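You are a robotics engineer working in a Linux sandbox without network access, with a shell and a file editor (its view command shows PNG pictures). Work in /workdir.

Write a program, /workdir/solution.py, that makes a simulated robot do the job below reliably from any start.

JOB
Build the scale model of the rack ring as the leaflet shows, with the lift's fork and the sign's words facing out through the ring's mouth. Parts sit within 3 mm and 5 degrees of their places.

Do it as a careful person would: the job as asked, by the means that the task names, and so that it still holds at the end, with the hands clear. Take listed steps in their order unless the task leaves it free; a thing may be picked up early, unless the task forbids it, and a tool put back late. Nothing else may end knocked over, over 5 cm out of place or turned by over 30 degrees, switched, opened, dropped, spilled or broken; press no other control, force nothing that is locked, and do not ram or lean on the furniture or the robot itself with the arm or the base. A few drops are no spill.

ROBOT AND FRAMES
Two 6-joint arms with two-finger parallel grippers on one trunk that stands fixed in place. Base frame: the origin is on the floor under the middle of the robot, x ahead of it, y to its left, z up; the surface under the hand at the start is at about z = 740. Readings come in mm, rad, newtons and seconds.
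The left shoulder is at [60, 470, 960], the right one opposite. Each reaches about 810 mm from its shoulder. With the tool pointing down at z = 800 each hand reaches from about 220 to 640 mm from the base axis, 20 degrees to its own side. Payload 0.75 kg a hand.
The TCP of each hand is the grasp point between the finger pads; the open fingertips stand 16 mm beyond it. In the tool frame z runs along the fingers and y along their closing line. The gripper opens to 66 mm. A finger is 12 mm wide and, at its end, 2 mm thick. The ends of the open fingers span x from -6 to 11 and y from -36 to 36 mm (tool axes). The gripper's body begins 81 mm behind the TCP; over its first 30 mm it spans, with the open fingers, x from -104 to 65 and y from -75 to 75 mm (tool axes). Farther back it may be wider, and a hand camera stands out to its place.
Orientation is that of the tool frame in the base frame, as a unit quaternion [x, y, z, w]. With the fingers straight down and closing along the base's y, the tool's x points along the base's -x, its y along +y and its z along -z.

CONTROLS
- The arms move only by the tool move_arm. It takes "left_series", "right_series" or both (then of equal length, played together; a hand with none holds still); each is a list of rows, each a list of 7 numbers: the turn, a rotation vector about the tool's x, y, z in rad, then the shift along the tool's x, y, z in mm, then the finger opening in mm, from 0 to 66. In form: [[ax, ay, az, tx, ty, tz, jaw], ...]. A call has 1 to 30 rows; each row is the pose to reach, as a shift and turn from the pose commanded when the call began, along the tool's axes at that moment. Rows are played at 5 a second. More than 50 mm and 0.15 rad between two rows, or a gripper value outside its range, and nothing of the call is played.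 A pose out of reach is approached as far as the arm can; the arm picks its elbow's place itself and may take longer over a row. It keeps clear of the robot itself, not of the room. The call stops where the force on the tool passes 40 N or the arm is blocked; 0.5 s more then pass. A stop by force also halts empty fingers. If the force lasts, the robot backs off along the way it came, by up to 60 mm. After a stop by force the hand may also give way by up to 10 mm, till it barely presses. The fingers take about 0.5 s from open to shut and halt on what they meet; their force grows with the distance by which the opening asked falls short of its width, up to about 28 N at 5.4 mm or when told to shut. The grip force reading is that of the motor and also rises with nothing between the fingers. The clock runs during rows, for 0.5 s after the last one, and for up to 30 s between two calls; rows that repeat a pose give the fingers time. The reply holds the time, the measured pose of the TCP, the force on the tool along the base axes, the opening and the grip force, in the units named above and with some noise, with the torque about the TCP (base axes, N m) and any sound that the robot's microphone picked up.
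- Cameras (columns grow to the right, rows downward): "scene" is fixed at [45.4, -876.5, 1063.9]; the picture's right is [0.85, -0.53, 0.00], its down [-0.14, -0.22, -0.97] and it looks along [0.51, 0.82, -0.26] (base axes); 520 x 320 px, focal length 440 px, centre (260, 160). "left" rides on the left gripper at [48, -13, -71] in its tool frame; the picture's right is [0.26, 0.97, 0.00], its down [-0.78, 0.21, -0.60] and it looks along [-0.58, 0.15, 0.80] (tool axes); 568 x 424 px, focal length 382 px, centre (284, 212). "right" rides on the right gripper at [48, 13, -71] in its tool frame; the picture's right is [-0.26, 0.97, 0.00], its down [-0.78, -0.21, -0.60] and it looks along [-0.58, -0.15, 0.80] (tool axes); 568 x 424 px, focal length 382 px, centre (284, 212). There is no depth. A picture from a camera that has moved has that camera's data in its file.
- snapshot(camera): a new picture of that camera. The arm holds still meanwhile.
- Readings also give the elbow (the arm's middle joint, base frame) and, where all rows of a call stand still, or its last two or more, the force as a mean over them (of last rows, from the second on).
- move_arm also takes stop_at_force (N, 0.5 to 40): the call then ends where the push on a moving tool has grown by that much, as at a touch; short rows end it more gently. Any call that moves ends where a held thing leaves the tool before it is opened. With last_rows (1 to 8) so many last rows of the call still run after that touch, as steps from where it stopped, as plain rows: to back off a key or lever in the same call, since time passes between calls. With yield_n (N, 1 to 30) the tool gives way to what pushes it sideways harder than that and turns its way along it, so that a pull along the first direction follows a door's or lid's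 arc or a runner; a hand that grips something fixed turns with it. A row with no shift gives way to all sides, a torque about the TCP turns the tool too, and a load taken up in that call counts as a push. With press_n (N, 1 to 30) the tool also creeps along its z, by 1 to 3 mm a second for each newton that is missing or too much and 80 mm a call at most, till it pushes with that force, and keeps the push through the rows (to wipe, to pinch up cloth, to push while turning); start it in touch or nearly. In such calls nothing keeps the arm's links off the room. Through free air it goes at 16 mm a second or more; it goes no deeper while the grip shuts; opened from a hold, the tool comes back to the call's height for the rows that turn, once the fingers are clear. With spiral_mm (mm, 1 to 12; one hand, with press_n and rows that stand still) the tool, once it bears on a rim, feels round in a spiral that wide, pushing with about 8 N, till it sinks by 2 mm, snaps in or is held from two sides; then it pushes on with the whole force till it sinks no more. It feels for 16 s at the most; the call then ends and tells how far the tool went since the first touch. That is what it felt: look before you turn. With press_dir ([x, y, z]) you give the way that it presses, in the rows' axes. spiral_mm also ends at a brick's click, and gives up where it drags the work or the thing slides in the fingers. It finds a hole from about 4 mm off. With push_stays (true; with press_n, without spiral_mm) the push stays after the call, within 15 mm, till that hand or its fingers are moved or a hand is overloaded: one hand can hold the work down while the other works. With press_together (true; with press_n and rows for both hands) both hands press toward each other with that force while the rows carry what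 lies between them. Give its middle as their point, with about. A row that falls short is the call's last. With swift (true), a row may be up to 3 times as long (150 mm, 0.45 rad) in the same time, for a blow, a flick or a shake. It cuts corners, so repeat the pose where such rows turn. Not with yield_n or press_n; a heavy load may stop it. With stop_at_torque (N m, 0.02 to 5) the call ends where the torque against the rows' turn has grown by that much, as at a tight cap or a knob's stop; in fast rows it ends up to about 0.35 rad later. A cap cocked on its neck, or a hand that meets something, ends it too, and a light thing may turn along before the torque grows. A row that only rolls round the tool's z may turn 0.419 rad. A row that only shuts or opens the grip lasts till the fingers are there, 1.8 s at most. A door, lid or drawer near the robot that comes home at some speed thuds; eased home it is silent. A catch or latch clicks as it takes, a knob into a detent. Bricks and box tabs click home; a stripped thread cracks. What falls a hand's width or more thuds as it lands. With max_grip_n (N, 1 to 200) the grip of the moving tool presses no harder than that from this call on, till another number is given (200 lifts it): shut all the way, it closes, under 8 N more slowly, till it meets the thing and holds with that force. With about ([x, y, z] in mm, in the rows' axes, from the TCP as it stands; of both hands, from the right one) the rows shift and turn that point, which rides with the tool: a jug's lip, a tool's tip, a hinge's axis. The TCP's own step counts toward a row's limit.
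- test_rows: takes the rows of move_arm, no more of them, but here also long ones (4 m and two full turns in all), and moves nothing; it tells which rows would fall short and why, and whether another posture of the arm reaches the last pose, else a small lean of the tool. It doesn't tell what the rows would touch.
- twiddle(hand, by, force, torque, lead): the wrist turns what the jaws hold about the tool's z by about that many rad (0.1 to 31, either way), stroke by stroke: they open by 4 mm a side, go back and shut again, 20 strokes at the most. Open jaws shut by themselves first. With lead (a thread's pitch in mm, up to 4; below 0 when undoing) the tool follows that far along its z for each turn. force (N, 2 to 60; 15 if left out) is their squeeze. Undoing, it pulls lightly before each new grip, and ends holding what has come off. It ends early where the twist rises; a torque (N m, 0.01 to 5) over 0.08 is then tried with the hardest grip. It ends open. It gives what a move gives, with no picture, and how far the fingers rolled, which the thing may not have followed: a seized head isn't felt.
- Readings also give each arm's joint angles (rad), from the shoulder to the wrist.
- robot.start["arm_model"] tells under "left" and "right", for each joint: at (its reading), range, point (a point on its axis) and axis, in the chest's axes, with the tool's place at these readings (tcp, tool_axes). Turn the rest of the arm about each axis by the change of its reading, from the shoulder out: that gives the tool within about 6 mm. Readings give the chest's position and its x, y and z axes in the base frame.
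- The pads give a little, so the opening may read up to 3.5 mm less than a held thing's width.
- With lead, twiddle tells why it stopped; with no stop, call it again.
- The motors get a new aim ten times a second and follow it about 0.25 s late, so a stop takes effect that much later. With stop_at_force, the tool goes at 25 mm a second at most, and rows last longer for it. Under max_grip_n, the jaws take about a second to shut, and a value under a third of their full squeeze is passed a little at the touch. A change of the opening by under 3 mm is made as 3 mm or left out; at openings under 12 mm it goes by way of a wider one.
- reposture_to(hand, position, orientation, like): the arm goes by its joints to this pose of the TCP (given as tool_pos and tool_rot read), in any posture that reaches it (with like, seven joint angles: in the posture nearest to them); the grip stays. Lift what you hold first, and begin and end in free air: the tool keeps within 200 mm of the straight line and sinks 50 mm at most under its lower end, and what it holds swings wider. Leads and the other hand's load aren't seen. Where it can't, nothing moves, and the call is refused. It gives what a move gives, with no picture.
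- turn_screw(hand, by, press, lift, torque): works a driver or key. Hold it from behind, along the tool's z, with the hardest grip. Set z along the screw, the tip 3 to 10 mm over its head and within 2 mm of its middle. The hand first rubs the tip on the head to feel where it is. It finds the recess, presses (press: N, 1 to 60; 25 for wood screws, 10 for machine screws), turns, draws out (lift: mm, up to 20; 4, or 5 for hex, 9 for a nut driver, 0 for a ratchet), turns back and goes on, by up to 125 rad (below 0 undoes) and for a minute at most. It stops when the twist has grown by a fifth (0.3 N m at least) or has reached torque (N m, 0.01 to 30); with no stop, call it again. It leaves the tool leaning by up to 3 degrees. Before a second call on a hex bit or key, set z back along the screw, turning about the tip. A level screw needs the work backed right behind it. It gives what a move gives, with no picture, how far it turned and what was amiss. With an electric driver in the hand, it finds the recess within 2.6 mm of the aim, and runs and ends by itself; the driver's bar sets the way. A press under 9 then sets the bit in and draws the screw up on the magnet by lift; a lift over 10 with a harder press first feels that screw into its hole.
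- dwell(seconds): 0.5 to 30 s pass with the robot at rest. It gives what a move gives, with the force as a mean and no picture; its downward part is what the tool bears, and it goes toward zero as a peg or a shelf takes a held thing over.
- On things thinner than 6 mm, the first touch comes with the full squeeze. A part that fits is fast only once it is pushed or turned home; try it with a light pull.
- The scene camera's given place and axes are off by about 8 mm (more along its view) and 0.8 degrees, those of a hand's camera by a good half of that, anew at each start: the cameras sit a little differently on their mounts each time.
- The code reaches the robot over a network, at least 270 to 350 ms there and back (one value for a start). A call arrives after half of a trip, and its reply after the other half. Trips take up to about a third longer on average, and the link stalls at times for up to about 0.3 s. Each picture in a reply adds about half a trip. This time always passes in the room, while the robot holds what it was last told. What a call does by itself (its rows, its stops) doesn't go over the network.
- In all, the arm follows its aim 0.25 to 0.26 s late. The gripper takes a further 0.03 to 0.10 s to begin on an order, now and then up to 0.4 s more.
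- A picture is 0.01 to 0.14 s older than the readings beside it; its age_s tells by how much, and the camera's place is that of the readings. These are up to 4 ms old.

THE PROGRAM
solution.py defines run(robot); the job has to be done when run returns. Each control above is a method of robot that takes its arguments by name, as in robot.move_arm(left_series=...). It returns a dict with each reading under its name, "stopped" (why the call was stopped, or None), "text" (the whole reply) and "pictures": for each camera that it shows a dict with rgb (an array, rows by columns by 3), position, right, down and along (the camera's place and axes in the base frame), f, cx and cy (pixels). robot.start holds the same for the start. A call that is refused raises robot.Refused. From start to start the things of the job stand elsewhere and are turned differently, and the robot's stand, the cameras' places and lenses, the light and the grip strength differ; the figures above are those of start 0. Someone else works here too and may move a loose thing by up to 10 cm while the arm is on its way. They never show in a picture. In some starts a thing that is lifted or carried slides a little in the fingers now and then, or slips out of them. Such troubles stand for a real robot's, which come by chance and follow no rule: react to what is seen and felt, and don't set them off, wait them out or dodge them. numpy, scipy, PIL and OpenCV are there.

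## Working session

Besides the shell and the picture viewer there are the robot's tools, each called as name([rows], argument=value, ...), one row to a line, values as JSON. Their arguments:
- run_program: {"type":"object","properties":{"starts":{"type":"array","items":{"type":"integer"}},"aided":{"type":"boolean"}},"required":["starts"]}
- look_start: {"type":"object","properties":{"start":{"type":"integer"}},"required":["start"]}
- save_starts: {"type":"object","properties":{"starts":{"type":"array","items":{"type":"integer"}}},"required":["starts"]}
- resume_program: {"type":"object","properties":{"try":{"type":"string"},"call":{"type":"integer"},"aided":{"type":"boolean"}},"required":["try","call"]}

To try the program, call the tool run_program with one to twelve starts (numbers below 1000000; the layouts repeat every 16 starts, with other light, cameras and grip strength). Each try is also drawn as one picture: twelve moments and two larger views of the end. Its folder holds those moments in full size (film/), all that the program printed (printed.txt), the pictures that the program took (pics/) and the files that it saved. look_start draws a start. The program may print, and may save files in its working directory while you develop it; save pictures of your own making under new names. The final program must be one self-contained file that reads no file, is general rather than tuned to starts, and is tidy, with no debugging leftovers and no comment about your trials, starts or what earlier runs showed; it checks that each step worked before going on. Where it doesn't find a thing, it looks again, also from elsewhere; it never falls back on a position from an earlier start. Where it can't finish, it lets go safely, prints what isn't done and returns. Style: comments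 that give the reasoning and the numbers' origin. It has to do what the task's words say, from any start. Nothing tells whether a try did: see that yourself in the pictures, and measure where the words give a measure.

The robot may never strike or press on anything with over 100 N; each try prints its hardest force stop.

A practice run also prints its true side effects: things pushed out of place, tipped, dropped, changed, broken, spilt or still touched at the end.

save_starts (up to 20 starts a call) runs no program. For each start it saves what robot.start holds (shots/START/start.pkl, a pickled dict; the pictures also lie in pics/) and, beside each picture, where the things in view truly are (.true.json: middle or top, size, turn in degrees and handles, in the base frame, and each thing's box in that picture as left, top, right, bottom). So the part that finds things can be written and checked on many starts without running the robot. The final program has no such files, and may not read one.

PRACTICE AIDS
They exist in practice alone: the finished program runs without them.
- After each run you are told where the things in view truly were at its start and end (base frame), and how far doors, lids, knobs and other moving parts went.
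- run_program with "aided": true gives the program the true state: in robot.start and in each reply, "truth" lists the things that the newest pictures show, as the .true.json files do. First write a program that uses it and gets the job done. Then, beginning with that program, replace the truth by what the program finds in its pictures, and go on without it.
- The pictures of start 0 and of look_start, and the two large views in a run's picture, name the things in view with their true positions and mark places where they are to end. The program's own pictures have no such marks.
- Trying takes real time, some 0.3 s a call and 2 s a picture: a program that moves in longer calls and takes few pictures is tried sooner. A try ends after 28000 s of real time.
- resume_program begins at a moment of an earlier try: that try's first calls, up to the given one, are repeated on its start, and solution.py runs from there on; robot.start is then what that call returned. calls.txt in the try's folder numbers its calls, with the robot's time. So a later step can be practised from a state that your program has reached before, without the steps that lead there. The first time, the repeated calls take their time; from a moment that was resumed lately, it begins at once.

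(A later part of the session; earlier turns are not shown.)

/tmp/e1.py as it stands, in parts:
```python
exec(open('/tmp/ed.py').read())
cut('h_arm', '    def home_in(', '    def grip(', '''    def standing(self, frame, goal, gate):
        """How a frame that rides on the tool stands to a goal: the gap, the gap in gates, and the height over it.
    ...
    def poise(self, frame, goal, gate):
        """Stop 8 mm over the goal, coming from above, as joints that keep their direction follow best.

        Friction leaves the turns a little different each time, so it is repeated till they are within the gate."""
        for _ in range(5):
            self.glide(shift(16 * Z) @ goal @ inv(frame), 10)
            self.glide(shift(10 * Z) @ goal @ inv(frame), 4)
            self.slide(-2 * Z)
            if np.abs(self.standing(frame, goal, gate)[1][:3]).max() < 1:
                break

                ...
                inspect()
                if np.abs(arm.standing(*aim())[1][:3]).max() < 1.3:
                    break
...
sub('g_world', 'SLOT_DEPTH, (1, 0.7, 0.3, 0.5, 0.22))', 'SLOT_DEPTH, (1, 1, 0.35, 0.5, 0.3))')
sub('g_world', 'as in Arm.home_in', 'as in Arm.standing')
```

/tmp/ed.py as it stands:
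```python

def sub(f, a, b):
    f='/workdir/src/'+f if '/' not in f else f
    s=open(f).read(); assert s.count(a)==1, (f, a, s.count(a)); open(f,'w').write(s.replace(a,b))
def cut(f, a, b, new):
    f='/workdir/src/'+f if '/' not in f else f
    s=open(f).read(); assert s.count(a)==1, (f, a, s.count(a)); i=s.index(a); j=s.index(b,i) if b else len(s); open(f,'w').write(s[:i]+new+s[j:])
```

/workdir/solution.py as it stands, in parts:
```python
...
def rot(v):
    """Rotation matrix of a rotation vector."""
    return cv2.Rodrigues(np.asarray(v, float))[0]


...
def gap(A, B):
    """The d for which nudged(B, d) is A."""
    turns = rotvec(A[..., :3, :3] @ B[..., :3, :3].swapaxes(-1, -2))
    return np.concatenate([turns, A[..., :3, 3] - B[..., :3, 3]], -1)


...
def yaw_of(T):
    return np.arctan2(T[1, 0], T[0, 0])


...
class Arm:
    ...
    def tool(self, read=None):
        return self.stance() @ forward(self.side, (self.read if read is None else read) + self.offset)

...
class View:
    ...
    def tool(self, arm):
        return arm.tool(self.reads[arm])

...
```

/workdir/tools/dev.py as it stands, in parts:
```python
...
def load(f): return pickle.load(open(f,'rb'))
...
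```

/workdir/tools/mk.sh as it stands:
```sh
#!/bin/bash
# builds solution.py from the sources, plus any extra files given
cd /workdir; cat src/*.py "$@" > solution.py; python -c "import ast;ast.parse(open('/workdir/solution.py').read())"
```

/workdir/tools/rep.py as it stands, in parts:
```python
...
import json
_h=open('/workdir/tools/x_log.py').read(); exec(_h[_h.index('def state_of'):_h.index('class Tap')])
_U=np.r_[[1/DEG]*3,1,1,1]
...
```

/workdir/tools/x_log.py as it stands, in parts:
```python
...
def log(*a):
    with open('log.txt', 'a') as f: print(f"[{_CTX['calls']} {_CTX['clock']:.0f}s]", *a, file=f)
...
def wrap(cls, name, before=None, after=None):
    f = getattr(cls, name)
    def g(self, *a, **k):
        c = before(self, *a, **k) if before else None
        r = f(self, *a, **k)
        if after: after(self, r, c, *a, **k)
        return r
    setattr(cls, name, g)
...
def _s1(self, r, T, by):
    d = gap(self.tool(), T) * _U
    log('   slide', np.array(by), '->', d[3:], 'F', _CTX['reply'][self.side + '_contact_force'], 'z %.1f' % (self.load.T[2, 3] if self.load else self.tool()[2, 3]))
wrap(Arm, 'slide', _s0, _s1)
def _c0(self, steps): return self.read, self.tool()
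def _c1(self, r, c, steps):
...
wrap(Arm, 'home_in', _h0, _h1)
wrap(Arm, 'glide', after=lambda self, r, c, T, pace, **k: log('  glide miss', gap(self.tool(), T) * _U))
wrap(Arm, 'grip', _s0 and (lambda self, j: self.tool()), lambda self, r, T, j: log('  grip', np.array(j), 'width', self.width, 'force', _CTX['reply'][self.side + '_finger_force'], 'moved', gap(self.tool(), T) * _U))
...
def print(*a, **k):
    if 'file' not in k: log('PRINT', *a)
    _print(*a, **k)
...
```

```bash
cd /workdir && sed -i "s#f='/workdir/src/'+f if '/' not in f else f#f='/workdir/src/'+f.replace('.py','')+'.py' if '/' not in f else f#" /tmp/ed.py && sed -i 's/def standing(self/def misses(self/; s/self\.standing(/self.misses(/g; s/arm\.standing(/arm.misses(/g; s/Arm\.standing/Arm.misses/' /tmp/e1.py && python /tmp/e1.py && python - <<'EOF'
p='/workdir/tools/x_log.py'; s=open(p).read()
a=s.index('def _c0('); b=s.index("wrap(Arm, 'glide'")
s=s[:a]+'''def _c0(self, *a): _CTX['in'] = True
def _c1(self, r, c, *a): _CTX['in'] = False; _CTX['creeps'] = _CTX.get('creeps', 0) + 1
wrap(Arm, 'creep', _c0, _c1)
def offs(self, frame, goal):
    m = gap(self.tool() @ frame, goal) * _U; R = rot(-Z * yaw_of(goal)); return np.r_[R @ m[:3], R @ m[3:]]
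def _h0(self, frame, goal, *a): _CTX['creeps'] = 0; _CTX['aim'] = frame, goal
def _h1(self, r, c, frame, goal, gate, depth):
    _CTX['aim'] = None; log('  home_in depth', depth, r, 'creeps', _CTX['creeps'], 'off', offs(self, frame, goal))
wrap(Arm, 'home_in', _h0, _h1)
wrap(Arm, 'poise', after=lambda self, r, c, frame, goal, gate: log('  poised', offs(self, frame, goal)))
'''+s[b:]
s=s.replace('''    log('   slide', np.array(by), '->', d[3:], 'F', _CTX['reply'][self.side + '_contact_force'], 'z %.1f' % (self.load.T[2, 3] if self.load else self.tool()[2, 3]))''','''    log('    creep' if _CTX.get('in') else '   slide', np.array(by), '->', d[3:], 'F', _CTX['reply'][self.side + '_contact_force'], offs(self, *_CTX['aim']) if _CTX.get('aim') else 'z %.1f' % (self.load.T[2, 3] if self.load else self.tool()[2, 3]))''')
open(p,'w').write(s)
EOF
tools/mk.sh tools/x_log.py; grep -n "misses(" solution.py
```

```text
1195:    def misses(self, frame, goal, gate):
1210:            if np.abs(self.misses(frame, goal, gate)[1][:3]).max() < 1:
1215:        (miss, off, height), owed = self.misses(frame, goal, gate), 0.0
1222:            before, (miss, off, height) = height, self.misses(frame, goal, gate)
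2043:                if np.abs(arm.misses(*aim())[1][:3]).max() < 1.3:
2046:                if arm.home_in(*aim(), 0) or arm.misses(*aim())[2] < 1:
```

run_program(starts=[4,13,3,6], aided=true)

```text
start 4: the program ran to its end; ended at 1477 s after 1018 calls; force stops 0; side effects: none; picture: runs/026_start4/film.png
truly, at the start (base frame, mm): model board middle [432.0, -91.0, 750.0], turned -84.0 degrees; red footed rack section middle [574.0, 293.0, 800.0], turned -20.0 degrees; rack section middle [291.0, 316.0, 794.0], turned 28.0 degrees; rack section middle [408.0, 160.0, 794.0], turned -95.0 degrees; rack section middle [561.0, 129.0, 794.0], turned -20.0 degrees; green footed rack section middle [574.0, -486.0, 800.0], turned -31.0 degrees; model pedestal middle [272.0, -334.0, 753.0], turned 11.0 degrees; model lift mast middle [457.0, -330.0, 788.0], turned -90.0 degrees; model lift fork middle [580.0, -370.0, 749.0], turned 43.0 degrees; model bin middle [302.0, -402.0, 748.0], turned -11.0 degrees; model tie beam middle [453.0, -522.0, 744.0], turned -70.0 degrees; model sign middle [519.0, -330.0, 760.0], turned -90.0 degrees
truly, at the end (base frame, mm): model board middle [432.0, -90.0, 750.0], turned -84.0 degrees; red footed rack section middle [372.0, -10.0, 812.0], turned 36.0 degrees; rack section middle [472.0, 2.0, 806.0], turned -24.0 degrees; rack section middle [491.0, -171.0, 806.0], turned -144.0 degrees; rack section middle [531.0, -80.0, 806.0], turned -84.0 degrees; green footed rack section middle [392.0, -182.0, 812.0], turned 156.0 degrees; model pedestal middle [432.0, -90.0, 765.0], turned -83.0 degrees; model lift mast middle [430.0, -90.0, 807.0], turned -83.0 degrees; model lift fork middle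 [408.0, -93.0, 809.0], turned -83.0 degrees; model bin middle [394.0, -95.0, 809.0], turned -82.0 degrees; model tie beam middle [352.0, -98.0, 864.0], turned 97.0 degrees; model sign middle [352.0, -99.0, 878.0], turned 97.0 degrees
back: the plain rack section 2 wouldn't go in

start 13: the program ran to its end; ended at 1212 s after 759 calls; force stops 0; side effects: ring tie is still touched; picture: runs/026_start13/film.png
truly, at the start (base frame, mm): model board middle [453.0, -14.0, 750.0], turned -95.0 degrees; red footed rack section middle [436.0, 440.0, 800.0], turned -163.0 degrees; rack section middle [302.0, 361.0, 794.0], turned 68.0 degrees; rack section middle [416.0, 271.0, 794.0], turned -97.0 degrees; rack section middle [557.0, 229.0, 794.0], turned 22.0 degrees; green footed rack section middle [640.0, -381.0, 800.0], turned -35.0 degrees; model pedestal middle [446.0, -289.0, 753.0], turned 169.0 degrees; model lift mast middle [507.0, -230.0, 788.0], turned -90.0 degrees; model lift fork middle [362.0, -205.0, 749.0], turned 111.0 degrees; model bin middle [264.0, -94.0, 748.0], turned 177.0 degrees; model tie beam middle [374.0, -419.0, 744.0], turned -88.0 degrees; model sign middle [569.0, -230.0, 760.0], turned -90.0 degrees
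truly, at the end (base frame, mm): model board middle [453.0, -13.0, 750.0], turned -95.0 degrees; red footed rack section middle [411.0, 77.0, 812.0], turned 25.0 degrees; rack section middle [496.0, -104.0, 806.0], turned -154.0 degrees; rack section middle [553.0, -21.0, 806.0], turned -94.0 degrees; rack section middle [511.0, 69.0, 806.0], turned -34.0 degrees; green footed rack section middle [383.0, -104.0, 817.0], turned -172.0 degrees; model pedestal middle [453.0, -13.0, 765.0], turned 86.0 degrees; model lift mast middle [452.0, -13.0, 807.0], turned -94.0 degrees; model lift fork middle [430.0, -11.0, 809.0], turned -94.0 degrees; model bin middle [416.0, -10.0, 809.0], turned 86.0 degrees; model tie beam middle [374.0, -421.0, 790.0], turned -88.0 degrees; model sign middle [569.0, -230.0, 760.0], turned -90.0 degrees; leaflet middle [770.0, 94.0, 873.0], turned -94.0 degrees
The green-footed rack section isn't in its place.
CRASH KeyError: 'green'

start 3: the program ran to its end; ended at 1779 s after 1231 calls; force stops 0; side effects: none; picture: runs/026_start3/film.png
truly, at the start (base frame, mm): model board middle [434.0, 97.0, 750.0], turned -92.0 degrees; red footed rack section middle [427.0, 435.0, 800.0], turned 72.0 degrees; rack section middle [289.0, 332.0, 794.0], turned -95.0 degrees; rack section middle [300.0, 523.0, 794.0], turned 90.0 degrees; rack section middle [565.0, 383.0, 794.0], turned -26.0 degrees; green footed rack section middle [572.0, -316.0, 800.0], turned -76.0 degrees; model pedestal middle [296.0, -383.0, 753.0], turned -138.0 degrees; model lift mast middle [457.0, -130.0, 788.0], turned -90.0 degrees; model lift fork middle [401.0, -241.0, 749.0], turned 30.0 degrees; model bin middle [584.0, -183.0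, 748.0], turned -95.0 degrees; model tie beam middle [298.0, -249.0, 744.0], turned 67.0 degrees; model sign middle [519.0, -130.0, 760.0], turned -90.0 degrees
truly, at the end (base frame, mm): model board middle [434.0, 97.0, 750.0], turned -92.0 degrees; red footed rack section middle [387.0, 186.0, 812.0], turned 28.0 degrees; rack section middle [482.0, 9.0, 806.0], turned -151.0 degrees; rack section middle [534.0, 94.0, 806.0], turned -91.0 degrees; rack section middle [487.0, 182.0, 806.0], turned -31.0 degrees; green footed rack section middle [382.0, 12.0, 812.0], turned 148.0 degrees; model pedestal middle [434.0, 97.0, 765.0], turned 88.0 degrees; model lift mast middle [432.0, 98.0, 807.0], turned -92.0 degrees; model lift fork middle [410.0, 99.0, 809.0], turned -92.0 degrees; model bin middle [396.0, 100.0, 809.0], turned -92.0 degrees; model tie beam middle [354.0, 101.0, 864.0], turned 89.0 degrees; model sign middle [354.0, 101.0, 878.0], turned 89.0 degrees
The green-footed rack section isn't in its place.
tie beam: the fingers didn't get round the tie beam
tie beam: not as expected: green-footed rack section

start 6: the program ran to its end; ended at 1361 s after 855 calls; force stops 0; side effects: none; picture: runs/026_start6/film.png
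truly, at the start (base frame, mm): model board middle [416.0, 24.0, 750.0], turned -94.0 degrees; red footed rack section middle [365.0, 425.0, 800.0], turned -22.0 degrees; rack section middle [275.0, 298.0, 794.0], turned 146.0 degrees; rack section middle [412.0, 287.0, 794.0], turned 90.0 degrees; rack section middle [559.0, 307.0, 794.0], turned 8.0 degrees; green footed rack section middle [600.0, -355.0, 800.0], turned 149.0 degrees; model pedestal middle [354.0, -180.0, 753.0], turned -91.0 degrees; model lift mast middle [457.0, -230.0, 788.0], turned -90.0 degrees; model lift fork middle [328.0, -447.0, 749.0], turned 146.0 degrees; model bin middle [580.0, -157.0, 748.0], turned 84.0 degrees; model tie beam middle [430.0, -383.0, 744.0], turned 116.0 degrees; model sign middle [519.0, -230.0, 760.0], turned -90.0 degrees
truly, at the end (base frame, mm): model board middle [416.0, 24.0, 750.0], turned -94.0 degrees; red footed rack section middle [371.0, 113.0, 812.0], turned 27.0 degrees; rack section middle [516.0, 17.0, 806.0], turned -93.0 degrees; rack section middle [460.0, -66.0, 806.0], turned -153.0 degrees; rack section middle [471.0, 107.0, 806.0], turned -34.0 degrees; green footed rack section middle [360.0, -60.0, 812.0], turned 147.0 degrees; model pedestal middle [416.0, 24.0, 765.0], turned -3.0 degrees; model lift mast middle [414.0, 24.0, 807.0], turned -93.0 degrees; model lift fork middle [392.0, 26.0, 809.0], turned -93.0 degrees; model bin middle [377.0, 26.0, 809.0], turned 87.0 degrees; model tie beam middle [335.0, 29.0, 864.0], turned -94.0 degrees; model sign middle [335.0, 30.0, 878.0], turned 86.0 degrees
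pedestal: the pedestal isn't where it was
```

View /workdir/runs/026_start4/film.png

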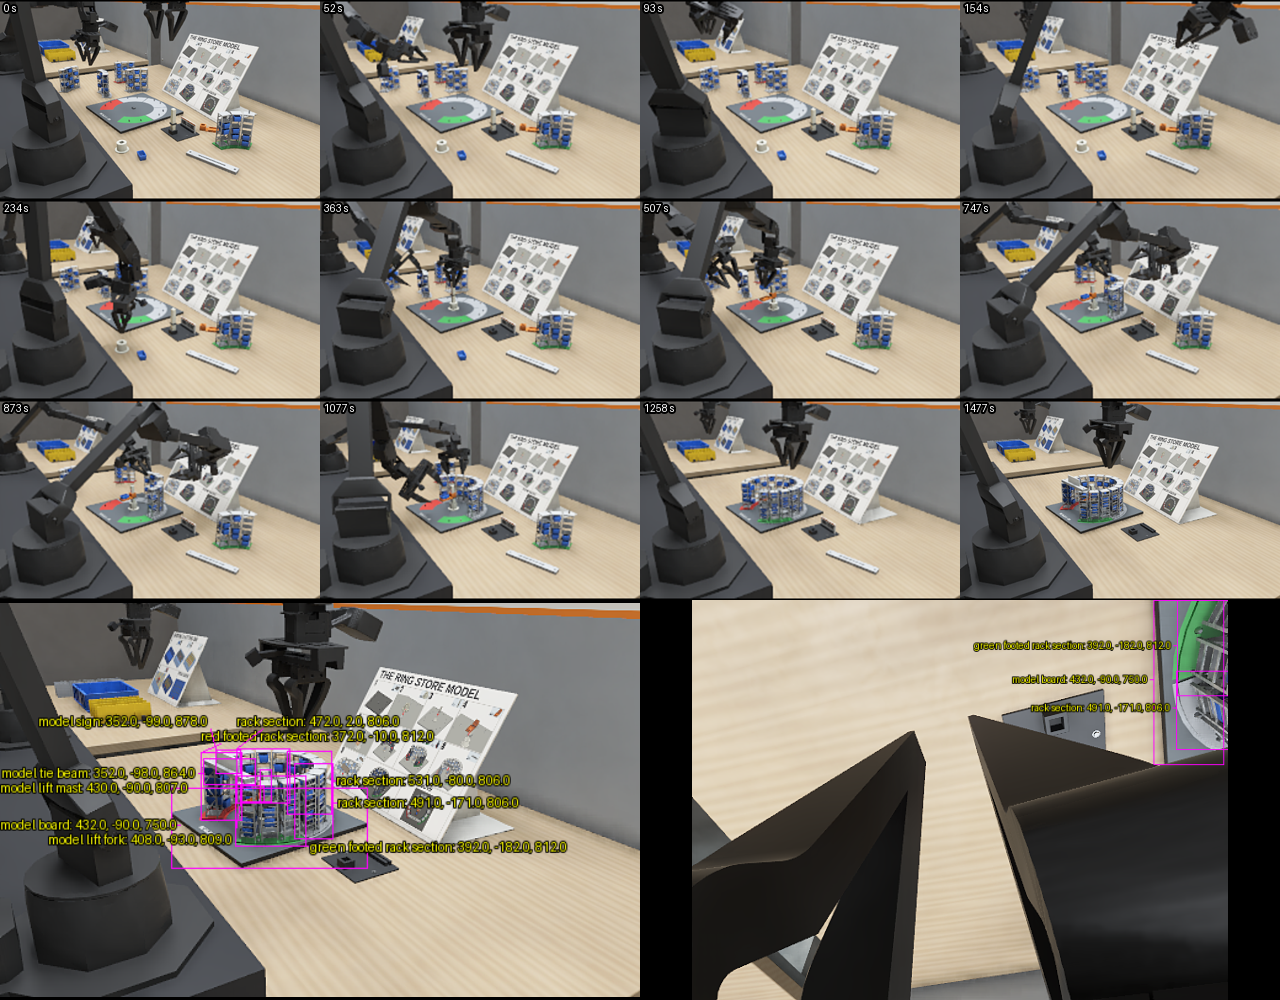

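```bash
cd /workdir && for s in 4 13 3 6; do echo "--- $s"; grep -E "ADVANCE|SITS|PRINT|AMISS|lowered|HEARD|STOPPED|END|SET DOWN|False" runs/026_start$s/log.txt | cut -c1-170 | sed 's/======== //' ; done | head -220; ls runs/026_start4 | grep -v "^m_\|^cp_"
```

```text
--- 4
[88 206s] ADVANCE pedestal
[139 294s]   lowered to 0.4790420650655278
[143 300s] SITS pedestal True [0.3  0.13 0.1  0.07 0.08 0.37] vs partner [ 0.16 -0.29  0.1   0.09 -0.06  0.37]
[143 300s] ADVANCE mast
[199 370s]   lowered to 0.08299887030079844
[205 377s] SITS pedestal True [ 0.13 -1.    0.26 -0.18  0.21  0.04] vs partner [-0.98 -0.24  0.26  0.19  0.2   0.04]
[205 377s] SITS mast True [ 0.1  -0.03  1.74 -0.44  0.54  0.18] vs partner [-0.02 -0.1   1.48  0.34  0.11  0.14]
[205 377s] ADVANCE fork
[269 462s]   lowered to 0.3280582254192268
[275 469s] SITS mast True [ 2.59 -0.07  0.82  0.26  0.77  0.39] vs partner [ 0.23 -2.58  0.57  0.65 -0.56  0.35]
[275 469s] SITS fork True [ 5.16  0.61  0.61  0.12 -0.6  -1.09] vs partner [ 1.21 -5.05 -0.2   0.3   0.46 -1.44]
[275 469s] ADVANCE bin
[327 540s] SITS fork True [ 4.35  0.33  0.66  0.02 -0.96 -1.06] vs partner [ 0.84 -4.28 -0.17 -0.07  0.52 -1.4 ]
[327 540s] SITS bin True [ 2.99 -1.04  1.32  0.45 -1.64 -2.25] vs partner [-0.68 -3.09  0.64 -0.47 -0.31 -0.13]
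[327 540s] ADVANCE right
[384 624s]   lowered to 0.7667641026091587
[390 631s] SITS plain rack section 1 True [ 0.16 -0.39 -0.22  0.06  0.62  0.45] vs partner [-0.37 -0.21 -0.22  0.63  0.01  0.45]
[390 631s] ADVANCE back
[447 727s]   home_in depth 2.5 False creeps 9 off [ 0.63  0.27 -0.02  1.54  0.94 -0.08]
[478 760s]   home_in depth 2.5 False creeps 17 off [0.74 0.29 1.48 0.36 0.74 0.55]
[496 778s]   home_in depth 2.5 False creeps 11 off [ 0.54  0.91 -0.02  0.35  0.62  1.  ]
[516 799s]   lowered to 5.797605877087221
[548 833s]   home_in depth 2.5 False creeps 18 off [ 0.59 -1.11  0.2   0.88 -0.76  1.58]
[573 859s]   home_in depth 2.5 False creeps 11 off [ 0.52 -0.42 -0.06  0.48  0.42  3.21]
[604 891s]   home_in depth 2.5 False creeps 17 off [ 0.3  -0.16  0.22  1.22  1.44 -0.04]
[627 916s]   home_in depth 2.5 False creeps 16 off [ 1.18 -2.88  0.01  0.26  0.49  1.14]
[628 918s] PRINT back: the plain rack section 2 wouldn't go in
[628 918s] ADVANCE back
[669 964s]   lowered to 0.682330404019126
[675 971s] SITS plain rack section 2 False [ 1.96  0.45 -0.09 -1.17  3.59 -0.21] vs partner [ 0.68 -1.9  -0.1   3.43  1.57 -0.21]
[681 978s] SITS plain rack section 2 False [ 1.88  0.37 -0.02 -0.9   3.88  0.12] vs partner [ 0.58 -1.82 -0.03  3.75  1.34  0.12]
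[687 986s] SITS plain rack section 2 True [-0.01 -0.05 -0.12  0.47  0.32  0.41] vs partner [-0.05  0.   -0.12  0.38 -0.43  0.4 ]
[687 986s] ADVANCE left
[743 1065s]   lowered to 0.08459730920651509
[749 1072s] SITS plain rack section 3 False [ 1.03  1.34  0.07 -3.01  2.18 -0.04] vs partner [ 1.45 -0.87  0.07  1.82  3.24 -0.02]
[755 1084s] SITS plain rack section 3 True [-0.25 -0.25 -0.14 -0.16  0.54  0.27] vs partner [-0.27  0.23 -0.14  0.52  0.22  0.28]
[755 1084s] ADVANCE red
[812 1166s]   lowered to -0.7540488856491265
[818 1173s] SITS red-footed rack section True [ 0.13  0.33 -0.16 -0.1  -0.5   0.51] vs partner [ 0.34 -0.1  -0.16 -0.51  0.05  0.51]
[818 1173s] ADVANCE green
[866 1246s]   lowered to 0.3794726184396495
[870 1251s] SITS green-footed rack section False [-1.   -1.72  0.03  3.12 -2.18 -0.03] vs partner [-1.83  0.79  0.03 -1.8  -3.36 -0.01]
[877 1268s] SITS green-footed rack section True [-0.24 -0.24  0.28  0.13 -0.84  0.76] vs partner [-0.27  0.21  0.28 -0.81 -0.22  0.76]
[877 1268s] ADVANCE tie beam
[943 1364s]   lowered to -0.12250137897353852
[949 1372s] SITS red-footed rack section True [ 0.46 -0.25 -0.26  0.05 -0.27  0.36] vs partner [-0.19 -0.49 -0.26 -0.26 -0.08  0.36]
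[949 1372s] SITS green-footed rack section True [ 0.48 -0.14  0.21 -0.53  1.3   0.64] vs partner [-0.08 -0.5   0.21  1.23  0.68  0.64]
[949 1372s] SITS tie beam True [-0.06 -0.21  0.8  -1.32  0.04  0.35] vs partner [-0.21  0.03  0.14  0.41  0.75  0.08]
[949 1372s] ADVANCE sign
[1010 1459s]   lowered to -2.3416220241892916
[1016 1466s] SITS tie beam True [ 2.31 -0.14  0.62 -1.32  1.53  0.15] vs partner [ 0.14 -2.31 -0.03  1.89  0.93 -0.11]
[1016 1466s] SITS sign True [ 4.06  0.3   0.27 -2.59  0.35  0.67] vs partner [ 0.79 -3.99 -0.34 -1.19  1.13  0.52]
[1018 1477s] END real 1800 s 199 pictures
--- 13
[86 192s] ADVANCE pedestal
[141 296s]   lowered to 0.24101343824770538
[147 304s] SITS pedestal True [-0.01 -0.17  0.78 -0.21  0.3   0.03] vs partner [-0.17  0.03  0.78  0.31  0.19  0.03]
[147 304s] ADVANCE mast
[203 386s]   lowered to 1.287141575004398
[209 393s] SITS pedestal True [ 0.61 -0.69 -0.09 -0.28 -0.05  0.08] vs partner [-0.73 -0.56 -0.09 -0.03  0.29  0.08]
[209 393s] SITS mast True [ 0.08  0.03  0.96 -0.33 -0.35  0.27] vs partner [ 0.02 -0.08  1.05 -0.18 -0.07  0.19]
[209 393s] ADVANCE fork
[276 488s]   lowered to 0.3332693916692051
[282 495s] SITS mast True [ 2.28 -0.39  0.88  0.17 -0.    0.41] vs partner [-0.57 -2.23  0.98  0.12 -0.59  0.34]
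[282 495s] SITS fork True [ 4.59  0.06  1.19 -0.1  -0.94 -1.2 ] vs partner [-0.26 -4.58  0.34  0.6   0.31 -1.58]
[282 495s] ADVANCE bin
[301 525s] SET DOWN bin [ 420. -140.  752.]
[311 539s]   lowered to -1.3711319730161904
[313 543s] ADVANCE bin
[369 626s] SITS fork True [ 4.55 -0.24  0.79 -0.1  -0.96 -0.99] vs partner [-0.56 -4.52 -0.07  0.58  0.31 -1.37]
[369 626s] SITS bin False [-0.24  0.7   0.52  0.01 -1.74 -3.25] vs partner [ 0.72  0.19 -0.26 -0.58  0.11 -1.14]
[376 643s] SITS fork True [ 4.55 -0.31  0.79 -0.11 -0.97 -1.06] vs partner [-0.63 -4.52 -0.08  0.57  0.32 -1.44]
[376 643s] SITS bin True [ 5.08  0.69 -0.53 -0.21 -0.84 -3.43] vs partner [ 0.32 -5.12 -1.3   0.34  0.26 -1.26]
[376 643s] ADVANCE right
[393 674s] SET DOWN plain rack section 3 [340.  20. 752.]
[404 696s]   lowered to 0.35889090911859967
[406 701s] ADVANCE right
[460 778s]   lowered to 0.45090161446398724
[466 785s] SITS plain rack section 3 True [-0.11  0.04  0.57 -0.52 -0.24  0.63] vs partner [ 0.05  0.1   0.57 -0.19  0.54  0.63]
[466 785s] ADVANCE back
[522 867s]   lowered to 1.633342646561232
[528 875s] SITS plain rack section 1 False [ 1.68  0.69  0.39 -1.57  3.68  0.41] vs partner [ 0.56 -1.73  0.4   3.79  1.28  0.43]
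[534 883s] SITS plain rack section 1 False [ 1.8  -0.18  0.27 -0.13  3.55  0.34] vs partner [-0.32 -1.78  0.26  3.55 -0.15  0.32]
[540 891s] SITS plain rack section 1 True [ 0.23 -0.18  0.2  -0.1   0.43  0.45] vs partner [-0.2  -0.21  0.2   0.44  0.06  0.45]
[540 891s] ADVANCE left
[600 973s]   lowered to 0.18469601126730595
[606 980s] SITS plain rack section 2 True [-0.16 -0.01 -0.05  0.33 -0.05  0.29] vs partner [ 0.    0.16 -0.05 -0.07 -0.32  0.29]
[606 980s] ADVANCE red
[658 1057s]   lowered to -0.09717228252441146
[664 1064s] SITS red-footed rack section True [0.03 0.17 0.09 0.17 0.49 0.42] vs partner [ 0.17 -0.04  0.09  0.47 -0.21  0.42]
[664 1064s] ADVANCE green
[715 1141s]   lowered to -0.4337013081722034
[719 1146s] m83 AMISS ['green-footed rack section'] board 84/0.54 [0. 0. 0. 0. 0. 0.] | green-fo 179/0.04 [0. 0. 0. 0. 0. 0.]
[726 1163s] m84 AMISS ['green-footed rack section'] board 132/0.48 182/0.46 [0. 0. 0. 0. 0. 0.] | green-fo 196/0.11 316/0.18 [0. 0. 0. 0. 0. 0.]
[732 1172s] m85 AMISS ['green-footed rack section'] board 127/0.51 141/0.48 [0. 0. 0. 0. 0. 0.] | green-fo 182/0.14 307/0.19 [0. 0. 0. 0. 0. 0.]
[738 1181s] m86 AMISS ['green-footed rack section'] board 123/0.51 135/0.42 [0. 0. 0. 0. 0. 0.] | green-fo 196/0.13 283/0.20 [0. 0. 0. 0. 0. 0.]
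[738 1181s] PRINT The green-footed rack section isn't in its place.
[738 1181s] ADVANCE tie beam
[759 1211s] END real 1258 s 161 pictures
--- 3
[87 206s] ADVANCE pedestal
[131 295s]   home_in depth 2.5 False creeps 4 off [ 0.27  0.27 -0.71 -1.29 -0.38 11.6 ]
[156 321s]   home_in depth 2.5 False creeps 18 off [ 0.27  0.26 -0.61 -1.11  1.07 -1.21]
[176 342s]   lowered to 0.1779114756703848
[182 349s] SITS pedestal True [-0.06 -0.1   0.82 -0.16  0.22 -0.07] vs partner [-0.1   0.06  0.82  0.23  0.16 -0.07]
[182 349s] ADVANCE mast
[237 429s]   home_in depth 2.5 False creeps 13 off [ 0.14  1.    1.16 -1.46  1.26 -1.44]
[259 452s]   lowered to -0.3535044290508722
[265 459s] SITS pedestal True [-0.04 -0.38  0.68 -0.16 -0.17 -0.35] vs partner [-0.38  0.05  0.68 -0.17  0.16 -0.35]
[265 459s] SITS mast True [ 0.07  0.05  0.08 -0.7  -0.22  0.3 ] vs partner [ 0.05 -0.07 -0.6  -0.03  0.47  0.65]
[265 459s] ADVANCE fork
[309 524s]   home_in depth 2.5 False creeps 4 off [-0.33 -0.02  0.03  0.41  1.28 12.86]
[334 550s]   lowered to 46.14295070240519
[365 582s]   lowered to 0.5826503904719402
[371 590s] SITS mast True [ 2.38  0.12  0.27 -0.66 -0.17  0.45] vs partner [ 0.06 -2.38 -0.41  0.01  0.42  0.8 ]
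[371 590s] SITS fork True [ 4.73 -0.27  0.09 -0.56 -1.2  -1.29] vs partner [-0.4  -4.72 -0.19  0.54  0.08 -1.71]
[371 590s] ADVANCE bin
[394 622s] SET DOWN bin [380.  60. 752.]
[405 643s]   lowered to -1.6992758306585074
[407 647s] ADVANCE bin
[458 719s]   home_in depth 0 False creeps 6 off [-0.21  0.72 -0.53  2.83  0.81  4.21]
[477 740s] SITS fork True [ 5.61 -0.7  -0.22 -0.77 -0.9  -1.02] vs partner [-0.86 -5.59 -0.5   0.85  0.28 -1.44]
[477 740s] SITS bin True [ 5.95 -1.99 -0.33 -1.19 -0.64 -2.81] vs partner [-2.18 -5.88 -0.09  0.5   0.32 -0.41]
[477 740s] ADVANCE right
[535 824s]   home_in depth 2.5 False creeps 17 off [ 0.04  0.41  0.01 -0.11  1.76  0.37]
[557 848s]   home_in depth 2.5 False creeps 15 off [ 0.47 -0.03  0.55  1.11  2.09  5.61]
[587 880s]   lowered to 0.4716429799753996
[593 887s] SITS plain rack section 1 True [-0.22  0.27  0.91  0.02 -0.27  0.15] vs partner [ 0.27  0.21  0.91 -0.27 -0.01  0.15]
[593 887s] ADVANCE back
[654 969s]   lowered to 1.6038311310726385
[660 976s] SITS plain rack section 3 False [ 2.09  0.38  0.54 -0.36  3.79 -0.09] vs partner [ 0.32 -2.1   0.55  3.8   0.25 -0.09]
[666 985s] SITS plain rack section 3 True [-0.11  0.05  0.45  0.01  0.11  0.37] vs partner [ 0.05  0.11  0.45  0.11 -0.01  0.37]
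[666 985s] ADVANCE left
[722 1061s]   lowered to 0.092756891506383
[728 1067s] SITS plain rack section 2 True [ 0.25  0.24  0.17 -0.34  0.9  -0.01] vs partner [ 0.23 -0.26  0.17  0.91  0.32 -0.02]
[728 1067s] ADVANCE red
[780 1141s]   lowered to 0.4201772499141043
[786 1149s] SITS red-footed rack section True [0.06 0.35 0.02 0.03 0.4  0.49] vs partner [ 0.35 -0.07  0.02  0.4  -0.04  0.49]
[786 1149s] ADVANCE green
[827 1210s]   home_in depth 2.5 False creeps 9 off [ 0.56  0.05 -0.07  0.6  -0.41  1.73]
[855 1239s]   lowered to -2.790067404148658
[859 1244s] SITS green-footed rack section False [  0.16   0.26   2.49 -14.69   1.59  -0.52] vs partner [ 0.26 -0.16  2.49  2.02 14.64 -0.57]
[867 1263s] SITS green-footed rack section False [  0.3    0.35   2.44 -14.85   1.7    0.27] vs partner [ 0.34 -0.31  2.44  2.11 14.8   0.23]
[873 1273s] SITS green-footed rack section False [  0.13   0.27   2.61 -14.77   1.61   0.49] vs partner [ 0.26 -0.13  2.61  2.04 14.71  0.47]
[879 1282s] SITS green-footed rack section False [  0.02   0.21   2.65 -14.79   1.69   0.45] vs partner [ 0.2  -0.02  2.65  2.14 14.74  0.43]
[879 1282s] PRINT The green-footed rack section isn't in its place.
[879 1282s] ADVANCE tie beam
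[896 1304s]   home_in depth 0 False creeps 8 off [ 0.04 -0.22 -0.11 -0.21  0.43  1.39]
[897 1306s] PRINT tie beam: the fingers didn't get round the tie beam
[897 1306s] ADVANCE green
[952 1375s]   home_in depth 2.5 False creeps 11 off [-0.07 -0.34 -0.17  0.05  0.43  4.65]
[977 1401s]   lowered to 0.4823890352992066
[983 1408s] SITS green-footed rack section True [-0.16 -0.16 -0.66  0.28  0.39  0.56] vs partner [-0.15  0.17 -0.66  0.38 -0.29  0.56]
[983 1408s] ADVANCE tie beam
[1023 1472s] m108 AMISS ['green-footed rack section'] board 208/0.79 51/0.85 [0. 0. 0. 0. 0. 0.] | red-foot 184/0.65 113/0.82 [0. 0. 0. 0. 0. 0.] | green-fo 95/0.45 6/0.8
[1024 1476s] PRINT tie beam: not as expected: green-footed rack section
[1028 1486s] SITS green-footed rack section True [ 0.25  0.32 -0.45 -0.29  0.35  0.81] vs partner [ 0.32 -0.26 -0.45  0.36  0.28  0.81]
[1028 1486s] ADVANCE tie beam
[1064 1536s]   home_in depth 2.5 False creeps 6 off [ 0.03  0.75  0.19 -0.98  0.91  6.9 ]
[1082 1557s]   home_in depth 2.5 False creeps 4 off [ 0.09 -0.53 -0.2  -0.47  0.13  6.12]
[1111 1587s]   lowered to 2.2342572991526595
[1117 1595s] SITS red-footed rack section True [ 0.26 -0.41 -0.67 -0.09  0.25  0.03] vs partner [-0.42 -0.24 -0.68  0.25  0.08  0.03]
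[1117 1595s] SITS green-footed rack section True [ 0.5  -0.69 -0.26 -0.08  0.93  0.79] vs partner [-0.7  -0.48 -0.26  0.94  0.05  0.79]
[1117 1595s] SITS tie beam True [-0.31 -0.08  0.31 -0.95  0.6   0.26] vs partner [-0.07  0.31  0.08  0.77 -0.44  0.1 ]
[1117 1595s] ADVANCE sign
[1134 1634s] SET DOWN sign [ 340. -160.  740.]
[1143 1652s]   lowered to -7.790715528991768
[1145 1656s] ADVANCE sign
[1205 1736s]   lowered to -0.8995895516385417
[1211 1742s] SITS tie beam True [-0.07  0.75  0.67  0.69  1.32  0.99] vs partner [ 0.74  0.06  0.45  1.45 -2.08  0.88]
[1211 1742s] SITS sign False [-0.2   3.48 -0.44  0.11 -0.17 -4.01] vs partner [ 3.5   0.15 -1.04 -1.39  0.61 -5.03]
[1217 1752s] SITS tie beam True [-0.43  0.03  0.96 -1.4   0.51  0.49] vs partner [0.05 0.43 0.73 0.69 0.01 0.34]
[1217 1752s] SITS sign False [-1.98 -0.4   1.42 -5.2  -0.92 -1.07] vs partner [-0.36  1.99  0.47 -1.32  3.85 -1.55]
[1223 1761s] SITS tie beam False [-0.94  1.08  1.68 -0.19  2.24  0.37] vs partner [ 1.1   0.9   1.45  2.36 -1.29  0.26]
[1223 1761s] SITS sign False [-1.01 -0.12  2.48 -2.08  1.57 -1.43] vs partner [-0.1   1.02  0.8  -0.6   1.96 -1.82]
[1229 1769s] SITS tie beam True [-0.15  0.17  1.03 -0.07  0.06  0.38] vs partner [ 0.18  0.15  0.8   0.2  -1.3   0.23]
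[1229 1769s] SITS sign True [ 0.06  0.41  0.87 -0.96  0.32 -0.48] vs partner [ 0.41 -0.07 -0.16  0.28  0.88 -0.87]
[1231 1779s] END real 2068 s 238 pictures
--- 6
[91 219s] ADVANCE pedestal
[94 247s] m1 AMISS ['pedestal'] pedestal 171/0.00 [0. 0. 0. 0. 0. 0.]
[95 250s] PRINT pedestal: the pedestal isn't where it was
[109 276s] ADVANCE pedestal
[170 361s]   lowered to 2.4139469928398967
[176 368s] SITS pedestal True [ 0.23  0.07  0.08  0.38 -0.2  -0.05] vs partner [ 0.05 -0.24  0.08 -0.22 -0.36 -0.05]
[176 368s] ADVANCE mast
[228 438s]   lowered to -0.03032881958586131
[234 446s] SITS pedestal True [ 0.62 -0.76  1.13  0.15  0.41  0.1 ] vs partner [-0.8  -0.58  1.13  0.4  -0.17  0.1 ]
[234 446s] SITS mast True [ 0.02 -0.01 -0.08 -0.19  0.5   0.11] vs partner [-0.01 -0.02 -1.21  0.22  0.18  0.02]
[234 446s] ADVANCE fork
[297 534s]   lowered to -0.5526756052557857
[303 542s] SITS mast True [ 2.27 -0.33  0.46  0.06 -0.14  0.37] vs partner [-0.43 -2.25 -0.67 -0.43 -0.03  0.27]
[303 542s] SITS fork True [ 4.8  -0.43  0.41 -0.6  -0.91 -1.05] vs partner [-0.69 -4.77 -0.05  0.78  0.59 -1.38]
[303 542s] ADVANCE bin
[351 607s]   home_in depth 0 False creeps 7 off [ 0.03  0.43  0.01 -1.48  0.6   9.34]
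[375 635s] SITS fork True [ 4.09 -0.76  0.35 -0.49 -1.28 -1.05] vs partner [-0.98 -4.05 -0.1   0.4   0.49 -1.38]
[375 635s] SITS bin True [ 0.9  -0.33  0.9   0.4  -2.44 -2.43] vs partner [-0.38 -0.89  0.58 -1.04 -0.77 -0.37]
[375 635s] ADVANCE right
[391 663s] SET DOWN plain rack section 1 [300.  20. 752.]
[402 692s]   lowered to -0.15767272615198635
[404 696s] ADVANCE right
[459 772s]   lowered to 0.5811968447526397
[465 780s] SITS plain rack section 1 True [ 0.09 -0.15  0.82  0.27  0.01  0.31] vs partner [-0.15 -0.09  0.82 -0.   -0.27  0.31]
[465 780s] ADVANCE back
[514 855s]   lowered to 3.0724008940625254
[536 879s]   lowered to 1.4417434710484258
[542 886s] SITS plain rack section 2 False [ 1.46  0.7   0.51 -1.74  3.74 -0.17] vs partner [ 0.61 -1.5   0.51  3.84  1.52 -0.15]
[548 896s] SITS plain rack section 2 True [ 0.22 -0.07  0.28  0.15  0.46  0.42] vs partner [-0.08 -0.22  0.28  0.45 -0.18  0.41]
[548 896s] ADVANCE left
[607 989s]   lowered to -0.03144603498287779
[613 997s] SITS plain rack section 3 True [-0.06 -0.08 -0.02  0.48 -0.11  0.54] vs partner [-0.08  0.06 -0.02 -0.14 -0.47  0.54]
[613 997s] ADVANCE red
[668 1076s]   lowered to 0.3201311924226502
[674 1084s] SITS red-footed rack section True [-0.07  0.41  0.08 -0.39  0.29  0.27] vs partner [0.42 0.05 0.08 0.32 0.37 0.27]
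[674 1084s] ADVANCE green
[723 1154s]   lowered to -1.2254774220222089
[727 1159s] SITS green-footed rack section True [ 0.2   0.07 -0.01 -0.39 -0.07 -0.3 ] vs partner [ 0.06 -0.2  -0.01 -0.05  0.39 -0.3 ]
[727 1159s] ADVANCE tie beam
[780 1240s]   lowered to 0.12049789074819728
calls.txt
film
film.png
log.txt
pics
printed.txt
solution.py
start.pkl
```

```bash
cd /workdir && ls runs/026_start4/pics | tail -12; ls runs/026_start4/film; python - <<'EOF'
from PIL import Image
import glob
ims=[]
for s in (4,3,6):
    fs=sorted(glob.glob(f'runs/026_start{s}/pics/*.png'), key=lambda f:int(f.split('/')[-1].split('_')[0]))
    ims+=[Image.open(f).convert('RGB') for f in fs[-2:]]
    print(fs[-2:])
W=Image.new('RGB',(568*2,424*3))
for i,im in enumerate(ims): W.paste(im,(568*(i%2),424*(i//2)))
W.save('view/a.png')
EOF
```

```text
967_left.json
967_left.png
969_right.json
969_right.png
972_left.json
972_left.png
974_right.json
974_right.png
979_left.json
979_left.png
981_right.json
981_right.png
00_0s.png
01_52s.png
02_93s.png
03_154s.png
04_234s.png
05_363s.png
06_507s.png
07_747s.png
08_873s.png
09_1077s.png
10_1258s.png
11_1477s.png
['runs/026_start4/pics/1075_left.png', 'runs/026_start4/pics/1077_right.png']
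['runs/026_start3/pics/1290_left.png', 'runs/026_start3/pics/1293_right.png']
['runs/026_start6/pics/907_left.png', 'runs/026_start6/pics/909_right.png']
```

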